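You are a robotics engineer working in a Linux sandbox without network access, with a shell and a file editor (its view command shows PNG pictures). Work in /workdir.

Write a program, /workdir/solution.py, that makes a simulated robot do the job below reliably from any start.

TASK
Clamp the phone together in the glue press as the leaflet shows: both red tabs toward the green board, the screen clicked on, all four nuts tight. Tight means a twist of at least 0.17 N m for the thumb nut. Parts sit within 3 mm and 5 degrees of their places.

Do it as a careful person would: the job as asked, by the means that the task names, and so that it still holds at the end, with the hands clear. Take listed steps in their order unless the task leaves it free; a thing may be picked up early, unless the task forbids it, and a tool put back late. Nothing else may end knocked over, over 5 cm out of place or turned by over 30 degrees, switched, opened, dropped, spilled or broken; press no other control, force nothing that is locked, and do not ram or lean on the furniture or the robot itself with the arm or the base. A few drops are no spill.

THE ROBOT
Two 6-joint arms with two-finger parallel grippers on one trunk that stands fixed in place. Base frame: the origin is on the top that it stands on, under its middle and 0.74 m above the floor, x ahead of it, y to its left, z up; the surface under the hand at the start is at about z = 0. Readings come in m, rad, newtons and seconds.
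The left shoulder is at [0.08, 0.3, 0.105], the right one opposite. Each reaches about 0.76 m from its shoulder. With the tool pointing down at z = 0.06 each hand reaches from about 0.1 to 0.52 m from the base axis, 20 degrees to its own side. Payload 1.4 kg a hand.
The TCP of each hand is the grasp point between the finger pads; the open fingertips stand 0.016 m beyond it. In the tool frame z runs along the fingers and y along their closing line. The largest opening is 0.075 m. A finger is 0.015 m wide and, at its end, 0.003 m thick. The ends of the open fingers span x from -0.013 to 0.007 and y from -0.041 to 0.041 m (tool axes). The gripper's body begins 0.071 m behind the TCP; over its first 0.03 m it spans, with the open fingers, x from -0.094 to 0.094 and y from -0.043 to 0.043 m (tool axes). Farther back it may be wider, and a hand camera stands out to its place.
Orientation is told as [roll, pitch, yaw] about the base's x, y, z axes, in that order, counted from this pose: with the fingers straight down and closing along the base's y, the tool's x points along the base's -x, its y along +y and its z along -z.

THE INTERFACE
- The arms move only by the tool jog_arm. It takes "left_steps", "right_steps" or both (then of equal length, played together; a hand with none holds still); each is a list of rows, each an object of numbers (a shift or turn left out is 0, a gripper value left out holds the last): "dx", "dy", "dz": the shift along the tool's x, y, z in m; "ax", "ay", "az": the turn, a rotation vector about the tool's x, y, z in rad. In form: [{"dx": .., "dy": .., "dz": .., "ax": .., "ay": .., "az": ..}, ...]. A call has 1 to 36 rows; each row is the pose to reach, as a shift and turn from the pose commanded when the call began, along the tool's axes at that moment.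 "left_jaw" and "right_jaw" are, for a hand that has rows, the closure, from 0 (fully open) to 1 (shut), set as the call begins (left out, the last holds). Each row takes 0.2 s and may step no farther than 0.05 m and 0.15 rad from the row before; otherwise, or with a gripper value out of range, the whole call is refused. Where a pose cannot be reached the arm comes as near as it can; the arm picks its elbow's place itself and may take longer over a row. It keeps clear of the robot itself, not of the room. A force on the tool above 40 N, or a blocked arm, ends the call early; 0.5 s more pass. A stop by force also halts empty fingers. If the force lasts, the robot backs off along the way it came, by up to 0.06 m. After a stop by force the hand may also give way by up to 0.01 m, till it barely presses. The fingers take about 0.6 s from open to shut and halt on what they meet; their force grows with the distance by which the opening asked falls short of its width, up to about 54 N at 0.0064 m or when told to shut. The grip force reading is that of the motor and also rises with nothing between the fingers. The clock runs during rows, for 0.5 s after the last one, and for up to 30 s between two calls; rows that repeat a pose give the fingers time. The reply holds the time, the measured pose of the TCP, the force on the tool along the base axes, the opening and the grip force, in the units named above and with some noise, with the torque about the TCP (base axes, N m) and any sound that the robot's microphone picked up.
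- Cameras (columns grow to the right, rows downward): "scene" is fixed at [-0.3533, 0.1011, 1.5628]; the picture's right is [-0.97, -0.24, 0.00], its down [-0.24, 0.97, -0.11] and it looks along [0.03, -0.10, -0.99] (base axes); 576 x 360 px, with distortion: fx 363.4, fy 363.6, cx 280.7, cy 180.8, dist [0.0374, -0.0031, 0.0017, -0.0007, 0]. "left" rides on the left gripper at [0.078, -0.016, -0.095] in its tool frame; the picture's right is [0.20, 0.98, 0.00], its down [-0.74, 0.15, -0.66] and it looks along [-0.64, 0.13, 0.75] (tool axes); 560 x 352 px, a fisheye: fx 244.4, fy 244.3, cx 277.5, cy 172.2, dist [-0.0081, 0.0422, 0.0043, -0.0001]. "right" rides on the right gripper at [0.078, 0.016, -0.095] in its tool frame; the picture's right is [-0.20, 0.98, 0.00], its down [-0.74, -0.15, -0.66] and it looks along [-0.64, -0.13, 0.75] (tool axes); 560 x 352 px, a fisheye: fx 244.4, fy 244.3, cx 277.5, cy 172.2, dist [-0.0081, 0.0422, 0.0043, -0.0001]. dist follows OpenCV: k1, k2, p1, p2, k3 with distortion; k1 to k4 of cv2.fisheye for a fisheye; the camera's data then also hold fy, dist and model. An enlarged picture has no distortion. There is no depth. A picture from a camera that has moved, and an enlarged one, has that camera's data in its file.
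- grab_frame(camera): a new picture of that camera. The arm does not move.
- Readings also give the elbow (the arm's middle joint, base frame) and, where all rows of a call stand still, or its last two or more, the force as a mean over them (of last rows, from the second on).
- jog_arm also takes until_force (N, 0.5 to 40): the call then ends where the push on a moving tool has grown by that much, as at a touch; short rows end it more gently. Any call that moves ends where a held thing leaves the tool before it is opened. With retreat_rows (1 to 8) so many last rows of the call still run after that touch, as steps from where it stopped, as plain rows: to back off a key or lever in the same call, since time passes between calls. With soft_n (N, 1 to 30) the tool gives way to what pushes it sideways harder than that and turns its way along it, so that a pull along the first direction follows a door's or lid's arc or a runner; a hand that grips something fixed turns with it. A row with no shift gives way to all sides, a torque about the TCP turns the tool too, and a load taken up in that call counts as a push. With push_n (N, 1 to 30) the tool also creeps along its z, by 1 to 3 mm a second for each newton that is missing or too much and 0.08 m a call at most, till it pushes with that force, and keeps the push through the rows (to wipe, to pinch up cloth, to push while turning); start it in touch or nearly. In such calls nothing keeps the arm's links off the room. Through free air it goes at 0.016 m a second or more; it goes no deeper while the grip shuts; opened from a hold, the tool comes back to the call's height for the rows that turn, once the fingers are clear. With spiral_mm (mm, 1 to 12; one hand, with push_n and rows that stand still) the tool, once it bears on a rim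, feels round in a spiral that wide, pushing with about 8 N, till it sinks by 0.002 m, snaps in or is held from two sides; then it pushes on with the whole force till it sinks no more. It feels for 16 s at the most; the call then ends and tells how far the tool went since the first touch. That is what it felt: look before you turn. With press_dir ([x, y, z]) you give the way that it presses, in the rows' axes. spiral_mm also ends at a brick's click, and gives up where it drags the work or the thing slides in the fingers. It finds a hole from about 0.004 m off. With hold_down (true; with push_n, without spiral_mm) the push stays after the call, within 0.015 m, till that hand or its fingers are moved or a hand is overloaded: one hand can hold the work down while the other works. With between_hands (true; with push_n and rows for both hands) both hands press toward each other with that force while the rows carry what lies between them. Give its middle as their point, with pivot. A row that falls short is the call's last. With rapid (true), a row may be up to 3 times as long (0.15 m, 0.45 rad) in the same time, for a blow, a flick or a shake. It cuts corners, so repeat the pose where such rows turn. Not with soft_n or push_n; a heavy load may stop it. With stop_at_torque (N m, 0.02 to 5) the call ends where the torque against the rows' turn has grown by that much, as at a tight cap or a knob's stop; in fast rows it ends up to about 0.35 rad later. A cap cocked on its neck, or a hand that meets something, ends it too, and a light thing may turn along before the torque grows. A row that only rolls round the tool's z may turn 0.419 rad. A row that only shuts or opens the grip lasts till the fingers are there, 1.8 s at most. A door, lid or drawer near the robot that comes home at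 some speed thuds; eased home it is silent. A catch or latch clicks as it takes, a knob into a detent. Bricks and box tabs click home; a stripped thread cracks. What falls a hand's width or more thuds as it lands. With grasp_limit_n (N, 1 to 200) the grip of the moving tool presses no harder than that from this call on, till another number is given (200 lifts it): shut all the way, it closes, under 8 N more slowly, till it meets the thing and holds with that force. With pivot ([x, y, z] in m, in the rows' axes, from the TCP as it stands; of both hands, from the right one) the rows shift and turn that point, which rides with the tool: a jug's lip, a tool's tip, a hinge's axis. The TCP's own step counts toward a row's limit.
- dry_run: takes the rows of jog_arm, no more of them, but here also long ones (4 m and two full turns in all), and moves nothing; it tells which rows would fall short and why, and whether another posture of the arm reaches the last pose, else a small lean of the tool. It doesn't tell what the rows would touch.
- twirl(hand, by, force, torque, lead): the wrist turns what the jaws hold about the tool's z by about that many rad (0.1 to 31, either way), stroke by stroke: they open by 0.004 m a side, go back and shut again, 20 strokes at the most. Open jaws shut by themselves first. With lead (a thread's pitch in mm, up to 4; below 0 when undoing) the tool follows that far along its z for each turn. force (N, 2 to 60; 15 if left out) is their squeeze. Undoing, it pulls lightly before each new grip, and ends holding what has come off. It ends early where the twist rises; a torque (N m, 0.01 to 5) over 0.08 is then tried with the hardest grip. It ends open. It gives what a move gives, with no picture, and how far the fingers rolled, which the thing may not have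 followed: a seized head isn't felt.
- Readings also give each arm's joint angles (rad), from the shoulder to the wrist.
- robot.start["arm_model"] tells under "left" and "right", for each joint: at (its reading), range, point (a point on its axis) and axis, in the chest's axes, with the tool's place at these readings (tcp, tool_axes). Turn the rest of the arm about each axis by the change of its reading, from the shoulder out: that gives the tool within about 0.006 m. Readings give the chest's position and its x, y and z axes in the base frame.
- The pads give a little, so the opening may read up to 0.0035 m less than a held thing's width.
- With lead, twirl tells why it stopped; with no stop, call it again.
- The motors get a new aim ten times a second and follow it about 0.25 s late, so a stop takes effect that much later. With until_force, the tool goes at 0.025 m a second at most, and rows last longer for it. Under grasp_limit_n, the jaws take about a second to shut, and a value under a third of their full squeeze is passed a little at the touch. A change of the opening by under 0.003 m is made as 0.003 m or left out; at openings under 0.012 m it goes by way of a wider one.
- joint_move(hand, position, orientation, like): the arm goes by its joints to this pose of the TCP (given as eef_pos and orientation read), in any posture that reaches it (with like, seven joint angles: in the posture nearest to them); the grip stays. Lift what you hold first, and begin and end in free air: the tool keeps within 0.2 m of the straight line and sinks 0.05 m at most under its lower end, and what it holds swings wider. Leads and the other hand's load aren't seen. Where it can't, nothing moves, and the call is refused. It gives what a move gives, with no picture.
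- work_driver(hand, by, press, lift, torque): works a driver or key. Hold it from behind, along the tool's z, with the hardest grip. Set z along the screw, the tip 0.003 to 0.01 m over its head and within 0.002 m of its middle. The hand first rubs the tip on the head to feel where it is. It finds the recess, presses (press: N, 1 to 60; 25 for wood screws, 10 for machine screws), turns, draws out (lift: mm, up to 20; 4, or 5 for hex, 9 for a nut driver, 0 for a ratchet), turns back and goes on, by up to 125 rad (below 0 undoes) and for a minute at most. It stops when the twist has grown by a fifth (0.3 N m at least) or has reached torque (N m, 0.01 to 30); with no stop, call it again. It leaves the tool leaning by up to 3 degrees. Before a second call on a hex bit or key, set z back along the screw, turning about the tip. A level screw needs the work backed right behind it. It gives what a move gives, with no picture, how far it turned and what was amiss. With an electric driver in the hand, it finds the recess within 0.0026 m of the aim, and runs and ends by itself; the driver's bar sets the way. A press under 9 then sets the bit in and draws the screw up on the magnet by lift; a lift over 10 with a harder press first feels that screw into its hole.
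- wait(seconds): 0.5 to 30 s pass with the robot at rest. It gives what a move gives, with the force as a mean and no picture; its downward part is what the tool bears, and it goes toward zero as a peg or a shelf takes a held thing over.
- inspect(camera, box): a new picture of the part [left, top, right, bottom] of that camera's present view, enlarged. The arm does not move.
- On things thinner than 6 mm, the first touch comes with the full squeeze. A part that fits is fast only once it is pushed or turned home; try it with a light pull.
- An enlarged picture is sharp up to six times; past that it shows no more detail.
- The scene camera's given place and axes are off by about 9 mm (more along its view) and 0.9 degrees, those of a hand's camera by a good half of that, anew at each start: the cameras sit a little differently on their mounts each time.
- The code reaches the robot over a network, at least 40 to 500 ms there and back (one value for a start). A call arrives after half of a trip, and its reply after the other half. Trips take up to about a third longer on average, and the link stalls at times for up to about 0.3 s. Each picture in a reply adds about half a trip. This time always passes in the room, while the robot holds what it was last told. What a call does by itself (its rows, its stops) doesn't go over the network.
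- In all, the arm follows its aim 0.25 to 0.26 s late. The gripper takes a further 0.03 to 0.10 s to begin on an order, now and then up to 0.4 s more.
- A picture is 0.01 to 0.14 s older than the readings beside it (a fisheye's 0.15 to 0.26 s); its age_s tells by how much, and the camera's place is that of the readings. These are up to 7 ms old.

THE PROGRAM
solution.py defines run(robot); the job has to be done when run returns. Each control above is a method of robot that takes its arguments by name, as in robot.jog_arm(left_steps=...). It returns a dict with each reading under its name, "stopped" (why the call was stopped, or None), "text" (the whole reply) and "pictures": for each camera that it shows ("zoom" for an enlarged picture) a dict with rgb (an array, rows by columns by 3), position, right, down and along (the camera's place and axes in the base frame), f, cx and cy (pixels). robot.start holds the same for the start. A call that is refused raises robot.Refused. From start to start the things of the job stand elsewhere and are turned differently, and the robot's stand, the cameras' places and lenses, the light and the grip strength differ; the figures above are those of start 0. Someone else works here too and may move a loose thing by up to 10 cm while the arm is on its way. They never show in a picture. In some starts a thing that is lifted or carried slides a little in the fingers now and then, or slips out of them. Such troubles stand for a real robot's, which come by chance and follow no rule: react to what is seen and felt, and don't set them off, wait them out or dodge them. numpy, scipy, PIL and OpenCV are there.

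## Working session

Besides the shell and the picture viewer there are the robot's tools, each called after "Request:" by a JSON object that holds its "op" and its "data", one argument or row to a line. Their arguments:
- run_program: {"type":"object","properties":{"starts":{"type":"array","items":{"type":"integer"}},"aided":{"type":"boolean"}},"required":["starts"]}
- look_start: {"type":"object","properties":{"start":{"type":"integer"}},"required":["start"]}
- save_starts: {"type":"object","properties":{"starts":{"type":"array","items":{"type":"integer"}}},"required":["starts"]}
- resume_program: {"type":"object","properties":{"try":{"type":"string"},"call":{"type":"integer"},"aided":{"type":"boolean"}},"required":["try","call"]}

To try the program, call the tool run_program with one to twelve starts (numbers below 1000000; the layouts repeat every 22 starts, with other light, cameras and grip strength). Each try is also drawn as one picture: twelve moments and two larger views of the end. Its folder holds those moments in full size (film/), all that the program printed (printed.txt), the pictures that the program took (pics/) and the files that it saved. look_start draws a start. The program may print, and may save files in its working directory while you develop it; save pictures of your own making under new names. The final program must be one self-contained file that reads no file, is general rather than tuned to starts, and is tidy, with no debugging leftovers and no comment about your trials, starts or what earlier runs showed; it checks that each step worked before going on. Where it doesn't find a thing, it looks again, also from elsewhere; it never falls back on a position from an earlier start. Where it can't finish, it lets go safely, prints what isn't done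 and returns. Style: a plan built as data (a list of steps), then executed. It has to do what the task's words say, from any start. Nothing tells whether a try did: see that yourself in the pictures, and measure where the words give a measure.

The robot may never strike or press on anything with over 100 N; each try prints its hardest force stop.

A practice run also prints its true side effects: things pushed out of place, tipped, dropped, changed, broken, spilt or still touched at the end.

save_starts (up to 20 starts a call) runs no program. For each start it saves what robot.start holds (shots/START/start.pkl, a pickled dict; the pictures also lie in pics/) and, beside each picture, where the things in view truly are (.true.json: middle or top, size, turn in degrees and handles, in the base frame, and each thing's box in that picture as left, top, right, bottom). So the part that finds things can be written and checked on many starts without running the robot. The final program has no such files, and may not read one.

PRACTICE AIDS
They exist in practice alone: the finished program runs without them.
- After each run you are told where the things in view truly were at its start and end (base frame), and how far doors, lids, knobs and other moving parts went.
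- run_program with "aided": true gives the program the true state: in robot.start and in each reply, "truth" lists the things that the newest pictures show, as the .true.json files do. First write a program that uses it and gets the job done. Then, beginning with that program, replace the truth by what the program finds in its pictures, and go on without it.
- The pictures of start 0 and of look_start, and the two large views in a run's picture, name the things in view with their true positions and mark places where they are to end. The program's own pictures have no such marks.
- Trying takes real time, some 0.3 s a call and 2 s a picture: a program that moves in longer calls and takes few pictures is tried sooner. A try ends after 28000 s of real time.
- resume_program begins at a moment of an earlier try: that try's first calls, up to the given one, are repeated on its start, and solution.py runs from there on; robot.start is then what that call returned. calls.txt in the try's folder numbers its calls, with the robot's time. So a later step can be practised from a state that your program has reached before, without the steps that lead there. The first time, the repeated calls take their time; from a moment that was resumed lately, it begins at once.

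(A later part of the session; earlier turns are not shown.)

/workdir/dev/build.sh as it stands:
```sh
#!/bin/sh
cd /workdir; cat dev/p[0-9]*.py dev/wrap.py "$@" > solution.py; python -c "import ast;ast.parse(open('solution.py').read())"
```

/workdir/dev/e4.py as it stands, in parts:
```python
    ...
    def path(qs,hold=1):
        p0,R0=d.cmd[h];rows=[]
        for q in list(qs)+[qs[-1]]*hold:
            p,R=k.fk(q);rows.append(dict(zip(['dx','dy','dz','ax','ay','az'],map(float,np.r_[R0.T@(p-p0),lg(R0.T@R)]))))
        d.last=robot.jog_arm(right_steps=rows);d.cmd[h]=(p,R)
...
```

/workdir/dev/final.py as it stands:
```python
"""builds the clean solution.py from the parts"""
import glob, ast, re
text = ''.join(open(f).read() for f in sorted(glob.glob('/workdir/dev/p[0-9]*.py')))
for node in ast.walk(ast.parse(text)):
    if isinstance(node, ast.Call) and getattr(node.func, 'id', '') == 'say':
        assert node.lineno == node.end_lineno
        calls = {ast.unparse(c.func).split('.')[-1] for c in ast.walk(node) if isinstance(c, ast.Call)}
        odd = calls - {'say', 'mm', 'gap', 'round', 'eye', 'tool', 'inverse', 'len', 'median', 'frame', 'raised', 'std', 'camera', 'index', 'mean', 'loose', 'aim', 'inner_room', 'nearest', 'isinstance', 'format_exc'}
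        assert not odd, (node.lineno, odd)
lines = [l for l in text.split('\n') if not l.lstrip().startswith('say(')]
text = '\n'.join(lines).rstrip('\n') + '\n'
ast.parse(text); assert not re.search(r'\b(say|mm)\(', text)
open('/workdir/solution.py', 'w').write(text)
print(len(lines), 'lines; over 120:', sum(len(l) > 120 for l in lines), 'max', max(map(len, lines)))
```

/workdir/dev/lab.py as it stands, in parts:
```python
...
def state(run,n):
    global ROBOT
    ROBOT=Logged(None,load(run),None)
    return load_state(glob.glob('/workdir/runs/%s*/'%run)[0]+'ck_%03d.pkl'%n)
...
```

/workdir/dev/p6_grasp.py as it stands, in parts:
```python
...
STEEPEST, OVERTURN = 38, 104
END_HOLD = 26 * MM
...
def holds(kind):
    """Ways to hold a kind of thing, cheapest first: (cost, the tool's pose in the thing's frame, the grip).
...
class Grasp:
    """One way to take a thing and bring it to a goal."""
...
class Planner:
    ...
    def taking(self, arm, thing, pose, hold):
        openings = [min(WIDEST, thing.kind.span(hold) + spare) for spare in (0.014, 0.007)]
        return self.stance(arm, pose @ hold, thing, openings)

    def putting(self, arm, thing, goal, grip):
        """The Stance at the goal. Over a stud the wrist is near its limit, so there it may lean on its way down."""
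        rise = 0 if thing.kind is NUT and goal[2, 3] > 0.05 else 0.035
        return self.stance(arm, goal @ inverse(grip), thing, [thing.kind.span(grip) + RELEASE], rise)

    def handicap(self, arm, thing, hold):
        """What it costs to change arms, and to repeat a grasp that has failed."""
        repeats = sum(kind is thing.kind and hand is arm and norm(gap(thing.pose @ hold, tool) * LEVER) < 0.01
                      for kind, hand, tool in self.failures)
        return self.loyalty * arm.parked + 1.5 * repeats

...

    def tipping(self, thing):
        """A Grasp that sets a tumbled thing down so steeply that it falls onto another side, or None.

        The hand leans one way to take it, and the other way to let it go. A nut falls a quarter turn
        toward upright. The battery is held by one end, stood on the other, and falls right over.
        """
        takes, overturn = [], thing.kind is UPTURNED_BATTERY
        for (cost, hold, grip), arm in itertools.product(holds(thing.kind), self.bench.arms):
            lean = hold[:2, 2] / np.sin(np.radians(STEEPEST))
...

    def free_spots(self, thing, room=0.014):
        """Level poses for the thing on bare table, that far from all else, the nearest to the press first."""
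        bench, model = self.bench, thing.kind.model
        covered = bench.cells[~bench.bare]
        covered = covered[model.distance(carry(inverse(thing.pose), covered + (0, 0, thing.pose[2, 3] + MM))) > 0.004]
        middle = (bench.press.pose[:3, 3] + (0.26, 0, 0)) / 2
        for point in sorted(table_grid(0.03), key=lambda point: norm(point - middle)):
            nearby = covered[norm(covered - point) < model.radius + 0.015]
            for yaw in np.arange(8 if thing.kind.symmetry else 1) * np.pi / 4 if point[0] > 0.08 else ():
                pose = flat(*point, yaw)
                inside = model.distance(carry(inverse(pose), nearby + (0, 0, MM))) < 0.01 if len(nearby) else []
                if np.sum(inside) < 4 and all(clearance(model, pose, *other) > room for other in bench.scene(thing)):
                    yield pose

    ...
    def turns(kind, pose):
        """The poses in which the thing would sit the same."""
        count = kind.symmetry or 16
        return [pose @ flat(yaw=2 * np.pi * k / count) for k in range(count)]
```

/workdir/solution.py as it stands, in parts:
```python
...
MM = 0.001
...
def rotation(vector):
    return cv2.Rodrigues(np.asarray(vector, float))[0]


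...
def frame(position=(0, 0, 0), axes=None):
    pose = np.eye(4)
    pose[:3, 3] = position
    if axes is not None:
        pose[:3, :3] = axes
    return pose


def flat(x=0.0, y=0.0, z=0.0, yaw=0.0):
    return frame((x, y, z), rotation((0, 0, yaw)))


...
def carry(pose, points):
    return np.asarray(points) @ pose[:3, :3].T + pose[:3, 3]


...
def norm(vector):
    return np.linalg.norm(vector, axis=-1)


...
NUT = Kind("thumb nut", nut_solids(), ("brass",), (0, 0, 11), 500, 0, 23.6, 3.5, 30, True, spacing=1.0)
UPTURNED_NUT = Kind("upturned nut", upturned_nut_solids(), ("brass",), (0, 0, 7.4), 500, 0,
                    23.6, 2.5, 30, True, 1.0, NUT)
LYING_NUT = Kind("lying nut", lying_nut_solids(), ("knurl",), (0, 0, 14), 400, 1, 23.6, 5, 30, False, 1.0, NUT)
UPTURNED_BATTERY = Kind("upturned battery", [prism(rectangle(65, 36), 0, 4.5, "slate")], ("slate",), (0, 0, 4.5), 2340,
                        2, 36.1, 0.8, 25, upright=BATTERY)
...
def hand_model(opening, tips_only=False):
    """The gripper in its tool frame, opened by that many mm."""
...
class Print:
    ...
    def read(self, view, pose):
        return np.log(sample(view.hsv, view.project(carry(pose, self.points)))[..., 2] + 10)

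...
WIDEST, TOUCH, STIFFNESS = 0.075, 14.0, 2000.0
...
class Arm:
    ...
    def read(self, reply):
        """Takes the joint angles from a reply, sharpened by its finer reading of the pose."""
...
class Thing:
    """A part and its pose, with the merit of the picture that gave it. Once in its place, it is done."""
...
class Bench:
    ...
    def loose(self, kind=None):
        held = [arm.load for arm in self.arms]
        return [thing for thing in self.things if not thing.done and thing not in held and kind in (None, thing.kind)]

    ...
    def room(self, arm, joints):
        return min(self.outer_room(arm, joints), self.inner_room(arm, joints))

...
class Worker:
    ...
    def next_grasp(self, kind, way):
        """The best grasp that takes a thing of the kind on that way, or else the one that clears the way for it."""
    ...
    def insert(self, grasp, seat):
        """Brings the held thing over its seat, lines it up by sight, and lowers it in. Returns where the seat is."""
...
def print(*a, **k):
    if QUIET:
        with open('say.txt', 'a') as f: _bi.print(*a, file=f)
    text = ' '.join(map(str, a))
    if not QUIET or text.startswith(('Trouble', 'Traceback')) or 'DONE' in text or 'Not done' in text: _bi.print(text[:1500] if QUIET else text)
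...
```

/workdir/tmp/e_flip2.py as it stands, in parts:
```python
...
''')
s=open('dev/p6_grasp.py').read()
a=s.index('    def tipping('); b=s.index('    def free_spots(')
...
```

Request:
{"op": "run_program", "data": {
  "starts": [57,40,73,47],
  "aided": true
}}

```text
start 57: the program ran to its end; ended at 499 s after 193 calls; force stops 0; side effects: none; picture: runs/036_start57/film.png
truly, at the start (base frame, m): end stop middle [0.37, 0.109, 0.013], turned -45.0 degrees; end stop middle [0.396, -0.029, 0.013], turned 91.0 degrees; open phone body middle [0.239, 0.339, 0.015], turned -104.0 degrees; slim battery middle [0.414, 0.336, 0.011], turned -44.0 degrees; press pad middle [0.195, -0.208, 0.016], turned -93.0 degrees; pressure plate middle [0.184, 0.002, 0.021], turned 102.0 degrees; clamp bar middle [0.36, -0.216, 0.017], turned -3.0 degrees; clamp bar middle [0.41, -0.218, 0.017], turned -3.0 degrees; replacement screen middle [0.332, 0.317, 0.013], turned -104.0 degrees; thumb nut middle [0.133, 0.144, 0.007], turned 13.0 degrees; thumb nut middle [0.243, -0.1, 0.007], turned 0.0 degrees; thumb nut middle [0.42, 0.216, 0.007], turned -131.0 degrees; thumb nut middle [0.448, 0.097, 0.007], turned 170.0 degrees; parts rest middle [0.329, 0.318, 0.006], turned -104.0 degrees; parts rest middle [0.298, -0.213, 0.006], turned -93.0 degrees; scrap tray middle [0.37, 0.56, 0.012], turned -90.0 degrees
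truly, at the end (base frame, m): end stop middle [0.265, -0.006, 0.025], turned -90.0 degrees; end stop middle [0.265, 0.127, 0.025], turned 90.0 degrees; open phone body middle [0.265, 0.061, 0.023], turned -90.0 degrees; slim battery middle [0.266, 0.072, 0.024], turned -90.0 degrees; press pad middle [0.195, -0.208, 0.016], turned -93.0 degrees; pressure plate middle [0.184, 0.002, 0.021], turned 102.0 degrees; clamp bar middle [0.36, -0.216, 0.017], turned -3.0 degrees; clamp bar middle [0.41, -0.218, 0.017], turned -3.0 degrees; replacement screen middle [0.332, 0.317, 0.013], turned -104.0 degrees; thumb nut middle [0.133, 0.144, 0.007], turned 13.0 degrees; thumb nut middle [0.243, -0.1, 0.007], turned 0.0 degrees; thumb nut middle [0.42, 0.216, 0.007], turned -131.0 degrees; thumb nut middle [0.451, 0.099, 0.007], turned 173.0 degrees; scrap tray middle [0.37, 0.56, 0.012], turned -90.0 degrees; parts rest middle [0.329, 0.318, 0.006], turned -104.0 degrees; parts rest middle [0.298, -0.213, 0.006], turned -93.0 degrees
[#193 t=498 r=795] DONE cpu 165

start 40: the program ran to its end; ended at 676 s after 243 calls; force stops 1, the hardest at 44 N; side effects: none; picture: runs/036_start40/film.png
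truly, at the start (base frame, m): end stop middle [0.421, 0.075, 0.013], turned -173.0 degrees; end stop middle [0.417, -0.154, 0.013], turned -13.0 degrees; open phone body middle [0.158, 0.118, 0.015], turned -65.0 degrees; slim battery middle [0.274, 0.198, 0.016], turned 7.0 degrees; press pad middle [0.236, -0.362, 0.016], turned -64.0 degrees; pressure plate middle [0.319, -0.321, 0.025], turned -64.0 degrees; clamp bar middle [0.384, -0.289, 0.017], turned 26.0 degrees; clamp bar middle [0.429, -0.267, 0.017], turned 26.0 degrees; replacement screen middle [0.245, 0.159, 0.013], turned -65.0 degrees; thumb nut middle [0.168, -0.06, 0.007], turned 141.0 degrees; thumb nut middle [0.276, 0.029, 0.007], turned 128.0 degrees; thumb nut middle [0.368, 0.028, 0.007], turned -112.0 degrees; thumb nut middle [0.404, -0.052, 0.007], turned 173.0 degrees; parts rest middle [0.328, -0.317, 0.006], turned -64.0 degrees; scrap tray middle [0.37, 0.41, 0.012], turned -90.0 degrees; cracked lcd middle [0.24, 0.42, 0.015], turned -90.0 degrees
truly, at the end (base frame, m): end stop middle [0.265, -0.023, 0.025], turned 89.0 degrees; end stop middle [0.265, -0.157, 0.025], turned -90.0 degrees; open phone body middle [0.264, -0.09, 0.023], turned -90.0 degrees; slim battery middle [0.355, 0.313, 0.002], turned -63.0 degrees; press pad middle [0.236, -0.362, 0.016], turned -64.0 degrees; pressure plate middle [0.319, -0.321, 0.025], turned -64.0 degrees; clamp bar middle [0.384, -0.289, 0.017], turned 26.0 degrees; clamp bar middle [0.429, -0.267, 0.017], turned 26.0 degrees; replacement screen middle [0.246, 0.159, 0.013], turned -65.0 degrees; thumb nut middle [0.168, -0.06, 0.007], turned 141.0 degrees; thumb nut middle [0.276, 0.029, 0.007], turned 128.0 degrees; thumb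 nut middle [0.368, 0.028, 0.007], turned -112.0 degrees; thumb nut middle [0.404, -0.052, 0.007], turned 173.0 degrees; cracked lcd middle [0.238, 0.411, 0.015], turned -86.0 degrees; parts rest middle [0.239, 0.415, 0.006], turned -91.0 degrees; handset back cover middle [0.255, 0.61, 0.038], turned -90.0 degrees
Trouble: the fingers did not get down beside the upturned battery.
Trouble: the fingers did not get down beside the upturned battery.
Trouble: the fingers did not get down beside the upturned battery.
Trouble: the fingers did not get down beside the upturned battery.
Trouble: the fingers did not get down beside the upturned battery.
[#243 t=676 r=965] Not done: lay the battery in, its tab toward the board cpu 215

start 73: the program ran to its end; ended at 709 s after 252 calls; force stops 0; side effects: none; picture: runs/036_start73/film.png
truly, at the start (base frame, m): end stop middle [0.35, 0.034, 0.013], turned 114.0 degrees; end stop middle [0.417, 0.002, 0.013], turned -45.0 degrees; open phone body middle [0.433, 0.438, 0.015], turned -126.0 degrees; slim battery middle [0.504, 0.1, 0.002], turned -84.0 degrees; press pad middle [0.161, 0.045, 0.016], turned -135.0 degrees; pressure plate middle [0.232, 0.215, 0.013], turned -130.0 degrees; clamp bar middle [0.277, -0.072, 0.017], turned -45.0 degrees; clamp bar middle [0.313, -0.107, 0.017], turned -45.0 degrees; replacement screen middle [0.511, 0.382, 0.013], turned -126.0 degrees; thumb nut middle [0.514, 0.186, 0.007], turned -4.0 degrees; thumb nut middle [0.422, 0.113, 0.007], turned 141.0 degrees; thumb nut middle [0.384, -0.23, 0.007], turned -161.0 degrees; thumb nut middle [0.121, -0.064, 0.007], turned 23.0 degrees; parts rest middle [0.509, 0.384, 0.006], turned -126.0 degrees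; parts rest middle [0.233, -0.028, 0.006], turned -135.0 degrees; leaflet middle [0.573, -0.064, 0.133], turned -135.0 degrees
truly, at the end (base frame, m): end stop middle [0.288, 0.126, 0.025], turned -135.0 degrees; end stop middle [0.383, 0.221, 0.025], turned 44.0 degrees; open phone body middle [0.335, 0.173, 0.023], turned -135.0 degrees; slim battery middle [0.343, 0.181, 0.024], turned -135.0 degrees; press pad middle [0.161, 0.045, 0.016], turned -135.0 degrees; pressure plate middle [0.232, 0.215, 0.013], turned -130.0 degrees; clamp bar middle [0.277, -0.072, 0.017], turned -45.0 degrees; clamp bar middle [0.313, -0.107, 0.017], turned -45.0 degrees; replacement screen middle [0.511, 0.382, 0.013], turned -126.0 degrees; thumb nut middle [0.514, 0.186, 0.007], turned -4.0 degrees; thumb nut middle [0.422, 0.113, 0.007], turned 141.0 degrees; thumb nut middle [0.384, -0.23, 0.007], turned -161.0 degrees; thumb nut middle [0.121, -0.064, 0.007], turned 23.0 degrees; parts rest middle [0.233, -0.028, 0.006], turned -135.0 degrees; leaflet middle [0.573, -0.064, 0.133], turned -135.0 degrees; parts rest middle [0.509, 0.384, 0.006], turned -126.0 degrees
Trouble: the fingers have missed the upturned battery.
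[#252 t=709 r=1079] DONE cpu 224

start 47: the program ran to its end; ended at 681 s after 257 calls; force stops 0; side effects: none; picture: runs/036_start47/film.png
truly, at the start (base frame, m): end stop middle [0.391, 0.469, 0.013], turned -110.0 degrees; end stop middle [0.435, 0.106, 0.013], turned 173.0 degrees; open phone body middle [0.183, 0.324, 0.015], turned -97.0 degrees; slim battery middle [0.346, 0.192, 0.01], turned -163.0 degrees; press pad middle [0.139, -0.092, 0.016], turned -114.0 degrees; pressure plate middle [0.197, -0.216, 0.019], turned 78.0 degrees; clamp bar middle [0.29, -0.158, 0.017], turned -24.0 degrees; clamp bar middle [0.336, -0.178, 0.017], turned -24.0 degrees; replacement screen middle [0.278, 0.313, 0.013], turned -97.0 degrees; thumb nut middle [0.464, 0.22, 0.007], turned -168.0 degrees; thumb nut middle [0.411, -0.234, 0.007], turned -173.0 degrees; parts rest middle [0.275, 0.313, 0.006], turned -97.0 degrees; leaflet middle [0.608, 0.129, 0.133], turned -91.0 degrees; parts rest middle [0.233, -0.134, 0.006], turned -114.0 degrees; scrap tray middle [0.37, 0.61, 0.012], turned -90.0 degrees; cracked lcd middle [0.24, 0.62, 0.015], turned -90.0 degrees
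truly, at the end (base frame, m): end stop middle [0.265, 0.043, 0.025], turned -90.0 degrees; end stop middle [0.265, 0.177, 0.025], turned 90.0 degrees; open phone body middle [0.266, 0.109, 0.023], turned -90.0 degrees; slim battery middle [0.265, 0.119, 0.024], turned -90.0 degrees; press pad middle [0.139, -0.092, 0.016], turned -114.0 degrees; pressure plate middle [0.197, -0.216, 0.019], turned 78.0 degrees; clamp bar middle [0.29, -0.158, 0.017], turned -24.0 degrees; clamp bar middle [0.336, -0.178, 0.017], turned -24.0 degrees; replacement screen middle [0.278, 0.313, 0.013], turned -97.0 degrees; thumb nut middle [0.181, 0.035, 0.007], turned -155.0 degrees; thumb nut middle [0.464, 0.22, 0.007], turned -168.0 degrees; thumb nut middle [0.127, 0.124, 0.007], turned -157.0 degrees; thumb nut middle [0.411, -0.234, 0.007], turned -173.0 degrees; parts rest middle [0.275, 0.313, 0.006], turned -97.0 degrees; scrap tray middle [0.37, 0.61, 0.012], turned -90.0 degrees; parts rest middle [0.233, -0.134, 0.006], turned -114.0 degrees
Trouble: the end stop is not in the fingers.
[#257 t=681 r=1061] DONE cpu 240
```

```bash
cd /workdir && cp tmp/final_v2.py solution.py; sed -n '/===== overturn/,$p' runs/036_start40/say.txt | grep -E "OVERTURN|Trouble|plan |=====|grip |close |down |force|stopp" | cut -c1-190 | head -40; ls runs/036_start40/pics | grep png | tail -22 | tr '\n' ' '
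```

```text
[#104 t=275 r=471] ===== overturn cpu 89
[#106 t=275 r=484] plan right upturned battery direct cost 11.17 hold [ -35.85    0.     16.49   58.61   -0.   -170.21] open 0.0501
[#108 t=289 r=502] plan left upturned battery direct cost 5.90 hold [-35.85   0.    16.49  -0.   -38.    -0.  ] open 0.0501
[#114 t=321 r=539]   close 0.89 124 [ 2.62  0.24  0.07 -0.95  2.27  0.49] at [282.63 196.7   13.29  -0.43   2.19   8.17] f 931
[#117 t=326 r=544]   down [ 1.43 -1.16 -0.44 -0.23 -0.23  0.04] [-0.6, -0.2, 2.7]
[#118 t=328 r=547]   grip 0.035 21.4 [0.13 0.   0.5  0.   0.13 0.  ]
[#119 t=330 r=549] OVERTURN left [331.07 298.93  79.3  123.55 -51.18  80.23]
[#124 t=342 r=563] OVERTURNED [0.0, 0.0, -2.3]
[#125 t=342 r=565] ===== lay the battery in, its tab toward the board cpu 111
[#179 t=524 r=805] plan left upturned battery direct cost 6.00 hold [35.85  0.   16.49  0.   38.    0.  ] open 0.0501
[#184 t=542 r=825]   close 0.74 103 [ 1.32 -1.28 -1.54 -1.75 -2.22  0.47] at [356.5  310.08  -3.15   0.45  -0.   117.96] f 926
[#187 t=548 r=831]   down [-2.1   7.9  -4.63  3.06  1.06  0.13] [-2.5, -2.4, 9.7]
Trouble: the fingers did not get down beside the upturned battery.
[#192 t=554 r=838] plan left upturned battery direct cost 6.00 hold [35.85  0.   16.49  0.   38.    0.  ] open 0.0501
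[#197 t=574 r=859]   close 0.82 115 [ 1.56 -2.57 -0.62 -1.53 -2.06  0.08] at [356.71 309.73  -3.17   0.45   0.12 117.94] f 928
[#200 t=579 r=864]   down [-1.76  4.19 -3.34  1.43  0.96  0.2 ] [1.5, -0.2, 4.4]
Trouble: the fingers did not get down beside the upturned battery.
[#205 t=585 r=871] plan left upturned battery direct cost 6.00 hold [35.85  0.   16.49  0.   38.    0.  ] open 0.0501
[#210 t=598 r=884]   close 1.0 137 [-0.99 -3.38 -3.91 -0.76 -0.77 -0.17] at [354.29 308.89  -6.43   1.67   0.28 117.72] f 895
#212 jog_arm stopped in row 5 (left hand): the force on the tool passed its limit at 44 N (the readings are from after the stop) 
[#213 t=604 r=888]   down [ -9.47  -1.16 -31.15   1.19   5.73   0.73] [-0.3, -0.2, 7.2]
Trouble: the fingers did not get down beside the upturned battery.
[#218 t=609 r=899] plan left upturned battery direct cost 6.40 hold [ 35.85  -0.    16.49  58.61  -0.   170.21] open 0.0431
[#222 t=628 r=915]   close 1.0 134 [-3.03  0.15 -1.06 -0.46  0.02 -0.2 ] at [354.89 310.16  -4.93   1.31  -0.25 117.73] f 904
#224 jog_arm stopped in row 7 (left hand): the force on the tool changed by as much as was asked 
[#225 t=634 r=921]   down [ -4.03   6.02 -26.77   5.59  -0.07  -2.66] [-0.6, 2.0, 7.0]
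Trouble: the fingers did not get down beside the upturned battery.
[#230 t=640 r=930] plan left upturned battery direct cost 6.00 hold [ 35.85  -0.    16.49  58.61  -0.   170.21] open 0.0501
[#234 t=659 r=947]   close 1.0 134 [-2.99  0.07 -1.07 -0.42  0.09 -0.18] at [354.91 310.28  -4.96   1.36  -0.21 117.78] f 905
#236 jog_arm stopped in row 7 (left hand): the force on the tool changed by as much as was asked 
[#237 t=665 r=953]   down [ -4.32   6.06 -26.64   5.47  -0.11  -2.68] [0.3, 1.1, 6.5]
Trouble: the fingers did not get down beside the upturned battery.
199_right.png 202_left.png 204_left.png 208_right.png 210_right.png 212_right.png 216_left.png 218_left.png 221_zoom.png 230_left.png 233_left.png 235_zoom.png 244_left.png 247_left.png 249_zoom.png 257_left.png 260_left.png 262_zoom.png 270_left.png 272_left.png 275_zoom.png 283_left.png 
```

View /workdir/runs/036_start40/film.png

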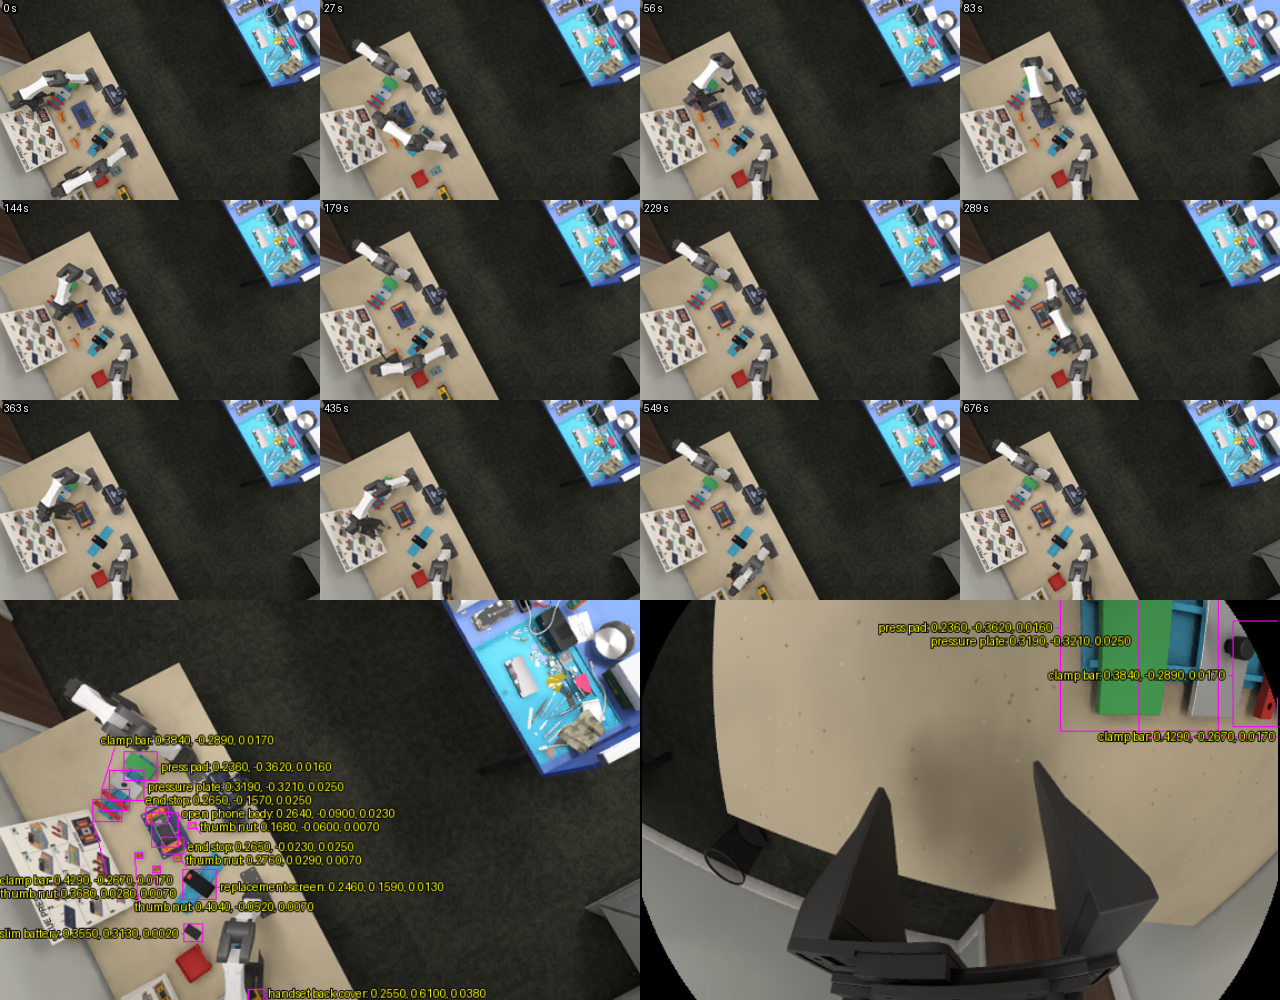

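```bash
cd /workdir && python - <<'E'
s=open('dev/p6_grasp.py').read()
a=s.index('    def tipping('); b=s.index('    def free_spots(')
s=s[:a]+'''    def steep_takes(self, thing):
        """Yields (cost, arm, hold, grip, Stance) for the ways to take a tumbled thing with the steepest lean.

        The battery is taken by one end, best with the camera on top, and only where the hand has plenty of room.
        """
        overturn = thing.kind is UPTURNED_BATTERY
        for (_, hold, grip), arm in itertools.product(holds(thing.kind), self.bench.arms):
            lean = hold[:2, 2] / np.sin(np.radians(STEEPEST))
            steep = abs(hold[2, 1]) < 0.01 and (-lean[0] if thing.kind.symmetry else norm(lean)) > 0.99
            if not steep or overturn and hold[0, 3] < END_HOLD:
                continue
            for end in self.turns(thing.kind, np.eye(4)) if overturn else [np.eye(4)]:
                take = self.taking(arm, thing, thing.pose, end @ hold)
                cost = self.handicap(arm, thing, end @ hold) + 3 * (overturn and hold[2, 0] < 0)
                if take and (not overturn or cost + take.cost < 5.5):
                    yield cost, arm, end @ hold, grip @ end, take

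    def tipping(self, thing):
        """A Grasp that sets a tumbled thing down so steeply that it falls onto another side, or None.

        The hand leans one way to take it, and the other way to let it go. A nut falls a quarter turn
        toward upright. The battery is stood on its end, and falls right over.
        """
        overturn = thing.kind is UPTURNED_BATTERY
        takes = sorted(self.steep_takes(thing), key=lambda option: option[0] + option[-1].cost)
        for cost, arm, hold, grip, take in takes[:6]:
            facing = flat(yaw=-np.arctan2(-hold[1, 2], -hold[0, 2]))
            tipped = frame(axes=rotation((0, -np.radians(OVERTURN if overturn else 2 * STEEPEST), 0))) @ facing
            corners = carry(tipped, thing.kind.model.corners)
            tipped[:3, 3] = -np.r_[corners[:, :2].mean(0), corners[:, 2].min()]
            if overturn:  # It is to land on the spot, and the hand is to stay off the table.
                lowest = carry(tipped @ hold, hand_model(round(WIDEST / MM)).corners)[:, 2].min()
                tipped = flat(0.024, 0, max(0, 0.016 - lowest)) @ tipped
            spots = (pose for spot in self.free_spots(thing, 0.025 if overturn else 0.04)
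                     for pose in self.turns(thing.kind, spot))
            for spot in itertools.islice(spots, 800):
                put = self.putting(arm, thing, spot @ tipped, grip)
                if put and put.cost < 1.5:
                    return Grasp(arm, thing, hold, grip, spot @ tipped, take, put, cost)
        return None

'''+s[b:]
open('dev/p6_grasp.py','w').write(s)
E
cat > tmp/t100.py <<'E'
import sys; sys.path.insert(0,'/workdir/dev'); from lab import *; import lab
lab.say=lambda *a:None
for run,pose in (('036_start40',flat(.356,.311,0,np.radians(118))),('036_start57',flat(.40,.078,0,-2)),('036_start73',flat(.53,.124,0,1.3)),('036_start47',flat(.1,.065,0,.8)),('035_start66',flat(.11,-.015,0,1.5)),('034_start59',flat(.39,.101,0,1.57))):
    n=sorted(int(f[-7:-4]) for f in glob.glob('runs/%s/ck_???.pkl'%run))[4]
    w,plan=state(run,n); b=w.bench; b.allows=lambda arm,tool:True; b.missing=[]
    bat=Thing(UPTURNED_BATTERY,pose,50); b.things.append(bat); t=time.time(); w.planner.known={}
    try:
        g,direct=w.next_grasp(UPTURNED_BATTERY,w.planner.tipping)
        print(run,g.thing.kind.name,direct,g.arm.hand,'cost %.1f'%g.cost,(g.goal[:3,3]/MM).round(),'%.1fs'%(time.time()-t),flush=True)
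    except Trouble as e: print(run,e,'%.1fs'%(time.time()-t))
    for kind in (LYING_NUT,UPTURNED_NUT):
        nut=b.loose(NUT)[0]; nut.kind=kind; t=time.time(); g=w.planner.tipping(nut); print('    ',kind.name,g and round(g.cost,1),'%.1fs'%(time.time()-t)); nut.kind=NUT
E
timeout 400 python tmp/t100.py; python dev/final.py && python tmp/undef.py solution.py && cp solution.py tmp/final_v3.py; dev/build.sh tmp/fliptest.py
```

```text
036_start40 upturned battery True left cost 3.0 [349. 281.  48.] 3.5s
     lying nut None 0.3s
     upturned nut 1.3 2.1s
036_start57 upturned battery True left cost 4.0 [390.  64.  48.] 0.4s
     lying nut None 0.0s
     upturned nut 1.3 2.6s
036_start73 upturned battery False left cost 3.3 [390.  30.   0.] 41.2s
     lying nut None 0.0s
     upturned nut 1.5 2.8s
036_start47 upturned battery False left cost 1.3 [270. -30.   0.] 8.7s
     lying nut None 0.0s
     upturned nut 1.1 1.4s
035_start66 upturned battery True left cost 4.0 [101.  11.  48.] 0.8s
     lying nut None 0.0s
     upturned nut 0.3 1.2s
034_start59 thumb nut False right cost 1.5 [180.  60.   0.] 4.7s
     lying nut None 0.0s
     upturned nut 0.4 2.4s
2499 lines; over 120: 0 max 120
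undefined set()
unused set()
unknown attrs set()
unread attrs set()
```

```bash
cd /workdir && cat > tmp/t101.py <<'E'
import sys,textwrap; sys.path.insert(0,'/workdir/dev'); from lab import *; import lab
lab.say=lambda *a:None
s=open('tmp/final_v2.py').read(); exec(textwrap.dedent(s[s.index('    def tipping('):s.index('    def free_spots(')]))
w,plan=state('036_start57',sorted(int(f[-7:-4]) for f in glob.glob('runs/036_start57/ck_???.pkl'))[4]); b=w.bench
nut=b.loose(NUT)[0]
for kind in (LYING_NUT,UPTURNED_NUT):
    for yaw in np.arange(6):
        nut.kind=kind; nut.pose=flat(0.38,-0.07,0,yaw); w.planner.known={}
        g,h=w.planner.tipping(nut),tipping(w.planner,nut)
        print(kind.name,yaw,g and round(g.cost,2),h and round(h.cost,2),g and np.allclose(g.goal,h.goal) and np.allclose(g.hold,h.hold))
E
timeout 300 python tmp/t101.py
```

```text
lying nut 0 None None None
lying nut 1 0.3 0.3 True
lying nut 2 None None None
lying nut 3 None None None
lying nut 4 1.4 1.4 True
lying nut 5 1.4 1.4 True
upturned nut 0 0.03 0.03 True
upturned nut 1 0.03 0.03 True
upturned nut 2 0.03 0.03 True
upturned nut 3 0.06 0.06 True
upturned nut 4 0.06 0.06 True
upturned nut 5 0.03 0.03 True
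```

Request:
{"op": "run_program", "data": {
  "starts": [40,62,27,41],
  "aided": true
}}

```text
start 40: the program ran to its end; ended at 924 s after 241 calls; force stops 0; side effects: none; picture: runs/037_start40/film.png
truly, at the start (base frame, m): end stop middle [0.421, 0.075, 0.013], turned -173.0 degrees; end stop middle [0.417, -0.154, 0.013], turned -13.0 degrees; open phone body middle [0.158, 0.118, 0.015], turned -65.0 degrees; slim battery middle [0.274, 0.198, 0.016], turned 7.0 degrees; press pad middle [0.236, -0.362, 0.016], turned -64.0 degrees; pressure plate middle [0.319, -0.321, 0.025], turned -64.0 degrees; clamp bar middle [0.384, -0.289, 0.017], turned 26.0 degrees; clamp bar middle [0.429, -0.267, 0.017], turned 26.0 degrees; replacement screen middle [0.245, 0.159, 0.013], turned -65.0 degrees; thumb nut middle [0.168, -0.06, 0.007], turned 141.0 degrees; thumb nut middle [0.276, 0.029, 0.007], turned 128.0 degrees; thumb nut middle [0.368, 0.028, 0.007], turned -112.0 degrees; thumb nut middle [0.404, -0.052, 0.007], turned 173.0 degrees; parts rest middle [0.328, -0.317, 0.006], turned -64.0 degrees; scrap tray middle [0.37, 0.41, 0.012], turned -90.0 degrees; cracked lcd middle [0.24, 0.42, 0.015], turned -90.0 degrees
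truly, at the end (base frame, m): end stop middle [0.265, -0.024, 0.025], turned 90.0 degrees; end stop middle [0.265, -0.157, 0.025], turned -90.0 degrees; open phone body middle [0.265, -0.09, 0.023], turned -90.0 degrees; slim battery middle [0.265, -0.08, 0.024], turned -90.0 degrees; press pad middle [0.236, -0.362, 0.016], turned -64.0 degrees; pressure plate middle [0.319, -0.321, 0.025], turned -64.0 degrees; clamp bar middle [0.384, -0.289, 0.017], turned 26.0 degrees; clamp bar middle [0.429, -0.267, 0.017], turned 26.0 degrees; replacement screen middle [0.247, 0.158, 0.013], turned -65.0 degrees; thumb nut middle [0.168, -0.06, 0.007], turned 141.0 degrees; thumb nut middle [0.276, 0.029, 0.007], turned 128.0 degrees; thumb nut middle [0.368, 0.028, 0.007], turned -112.0 degrees; thumb nut middle [0.404, -0.052, 0.007], turned 173.0 degrees; cracked lcd middle [0.24, 0.42, 0.015], turned -90.0 degrees; parts rest middle [0.24, 0.42, 0.006], turned -90.0 degrees; handset back cover middle [0.255, 0.61, 0.038], turned -90.0 degrees
Trouble: the fingers did not get down beside the upturned battery.
Trouble: the fingers did not get down beside the battery.
[#241 t=924 r=3367] DONE cpu 2514

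start 62: the program ran to its end; ended at 644 s after 233 calls; force stops 0; side effects: none; picture: runs/037_start62/film.png
truly, at the start (base frame, m): end stop middle [0.421, 0.075, 0.013], turned -173.0 degrees; end stop middle [0.417, -0.154, 0.013], turned -13.0 degrees; open phone body middle [0.158, 0.118, 0.015], turned -65.0 degrees; slim battery middle [0.274, 0.198, 0.016], turned 7.0 degrees; press pad middle [0.236, -0.362, 0.016], turned -64.0 degrees; pressure plate middle [0.319, -0.321, 0.025], turned -64.0 degrees; clamp bar middle [0.384, -0.289, 0.017], turned 26.0 degrees; clamp bar middle [0.429, -0.267, 0.017], turned 26.0 degrees; replacement screen middle [0.245, 0.159, 0.013], turned -65.0 degrees; thumb nut middle [0.276, 0.029, 0.007], turned 128.0 degrees; thumb nut middle [0.368, 0.028, 0.007], turned -112.0 degrees; thumb nut middle [0.404, -0.052, 0.007], turned 173.0 degrees; parts rest middle [0.328, -0.317, 0.006], turned -64.0 degrees; scrap tray middle [0.37, 0.41, 0.012], turned -90.0 degrees; cracked lcd middle [0.24, 0.42, 0.015], turned -90.0 degrees; parts rest middle [0.24, 0.42, 0.006], turned -90.0 degrees
truly, at the end (base frame, m): end stop middle [0.265, -0.023, 0.025], turned 90.0 degrees; end stop middle [0.265, -0.157, 0.025], turned -90.0 degrees; open phone body middle [0.265, -0.09, 0.023], turned -90.0 degrees; slim battery middle [0.265, -0.08, 0.024], turned -90.0 degrees; press pad middle [0.236, -0.362, 0.016], turned -64.0 degrees; pressure plate middle [0.319, -0.321, 0.025], turned -64.0 degrees; clamp bar middle [0.384, -0.289, 0.017], turned 26.0 degrees; clamp bar middle [0.429, -0.267, 0.017], turned 26.0 degrees; replacement screen middle [0.247, 0.157, 0.013], turned -64.0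 degrees; thumb nut middle [0.168, -0.06, 0.007], turned 141.0 degrees; thumb nut middle [0.276, 0.029, 0.007], turned 128.0 degrees; thumb nut middle [0.368, 0.028, 0.007], turned -112.0 degrees; thumb nut middle [0.404, -0.052, 0.007], turned 173.0 degrees; cracked lcd middle [0.24, 0.42, 0.015], turned -90.0 degrees; parts rest middle [0.24, 0.42, 0.006], turned -90.0 degrees; scrap tray middle [0.37, 0.41, 0.012], turned -90.0 degrees
Trouble: the fingers did not get down beside the upturned battery.
[#233 t=644 r=886] DONE cpu 193

start 27: the program ran to its end; ended at 607 s after 227 calls; force stops 0; side effects: none; picture: runs/037_start27/film.png
truly, at the start (base frame, m): end stop middle [0.43, 0.055, 0.013], turned 26.0 degrees; end stop middle [0.37, -0.143, 0.013], turned 152.0 degrees; open phone body middle [0.232, 0.175, 0.015], turned -90.0 degrees; slim battery middle [0.467, 0.187, 0.008], turned -100.0 degrees; press pad middle [0.233, -0.304, 0.016], turned -82.0 degrees; pressure plate middle [0.154, -0.151, 0.013], turned -92.0 degrees; clamp bar middle [0.396, -0.282, 0.017], turned 8.0 degrees; clamp bar middle [0.446, -0.275, 0.017], turned 8.0 degrees; replacement screen middle [0.328, 0.175, 0.013], turned -90.0 degrees; thumb nut middle [0.164, 0.013, 0.007], turned -38.0 degrees; thumb nut middle [0.37, 0.269, 0.007], turned -91.0 degrees; thumb nut middle [0.089, -0.047, 0.007], turned -115.0 degrees; thumb nut middle [0.068, -0.154, 0.007], turned -149.0 degrees; parts rest middle [0.335, -0.29, 0.006], turned -82.0 degrees; parts rest middle [0.325, 0.175, 0.006], turned -90.0 degrees; scrap tray middle [0.37, 0.46, 0.012], turned -90.0 degrees
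truly, at the end (base frame, m): end stop middle [0.265, 0.027, 0.025], turned 90.0 degrees; end stop middle [0.265, -0.106, 0.025], turned -90.0 degrees; open phone body middle [0.265, -0.04, 0.023], turned -90.0 degrees; slim battery middle [0.265, -0.029, 0.024], turned -90.0 degrees; press pad middle [0.233, -0.304, 0.016], turned -82.0 degrees; pressure plate middle [0.154, -0.151, 0.013], turned -92.0 degrees; clamp bar middle [0.396, -0.282, 0.017], turned 8.0 degrees; clamp bar middle [0.446, -0.275, 0.017], turned 8.0 degrees; replacement screen middle [0.328, 0.175, 0.013], turned -90.0 degrees; thumb nut middle [0.164, 0.013, 0.007], turned -38.0 degrees; thumb nut middle [0.37, 0.269, 0.007], turned -91.0 degrees; thumb nut middle [0.089, -0.047, 0.007], turned -115.0 degrees; thumb nut middle [0.068, -0.154, 0.007], turned -149.0 degrees; handset back cover middle [0.255, 0.66, 0.038], turned -90.0 degrees; scrap tray middle [0.37, 0.46, 0.012], turned -90.0 degrees; parts rest middle [0.335, -0.29, 0.006], turned -82.0 degrees
[#227 t=607 r=867] DONE cpu 187

start 41: the program ran to its end; ended at 824 s after 285 calls; force stops 0; side effects: none; picture: runs/037_start41/film.png
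truly, at the start (base frame, m): end stop middle [0.368, 0.24, 0.013], turned -165.0 degrees; end stop middle [0.331, 0.078, 0.013], turned -95.0 degrees; open phone body middle [0.111, 0.483, 0.015], turned -104.0 degrees; slim battery middle [0.259, 0.33, 0.002], turned 179.0 degrees; press pad middle [0.233, -0.037, 0.016], turned -87.0 degrees; pressure plate middle [0.144, 0.134, 0.019], turned 48.0 degrees; clamp bar middle [0.398, -0.03, 0.017], turned 3.0 degrees; clamp bar middle [0.448, -0.028, 0.017], turned 3.0 degrees; replacement screen middle [0.204, 0.46, 0.013], turned -104.0 degrees; thumb nut middle [0.475, 0.122, 0.007], turned 127.0 degrees; thumb nut middle [0.476, 0.372, 0.007], turned 36.0 degrees; thumb nut middle [0.367, 0.521, 0.007], turned 92.0 degrees; thumb nut middle [0.519, -0.035, 0.007], turned -120.0 degrees; leaflet middle [0.614, 0.21, 0.133], turned -90.0 degrees; parts rest middle [0.201, 0.46, 0.006], turned -104.0 degrees; parts rest middle [0.336, -0.033, 0.006], turned -87.0 degrees
truly, at the end (base frame, m): end stop middle [0.265, 0.277, 0.025], turned 90.0 degrees; end stop middle [0.265, 0.143, 0.025], turned -90.0 degrees; open phone body middle [0.265, 0.211, 0.023], turned -90.0 degrees; slim battery middle [0.265, 0.221, 0.024], turned -90.0 degrees; press pad middle [0.233, -0.037, 0.016], turned -87.0 degrees; pressure plate middle [0.144, 0.134, 0.019], turned 48.0 degrees; clamp bar middle [0.398, -0.03, 0.017], turned 3.0 degrees; clamp bar middle [0.448, -0.028, 0.017], turned 3.0 degrees; replacement screen middle [0.204, 0.46, 0.013], turned -104.0 degrees; thumb nut middle [0.475, 0.122, 0.007], turned 127.0 degrees; thumb nut middle [0.476, 0.372, 0.007], turned 36.0 degrees; parts rest middle [0.201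, 0.46, 0.006], turned -104.0 degrees; cracked lcd middle [0.24, 0.72, 0.015], turned -90.0 degrees; parts rest middle [0.24, 0.72, 0.006], turned -90.0 degrees; scrap tray middle [0.37, 0.71, 0.012], turned -90.0 degrees
Trouble: the fingers did not get down beside the upturned battery.
[#285 t=824 r=1120] DONE cpu 233
```

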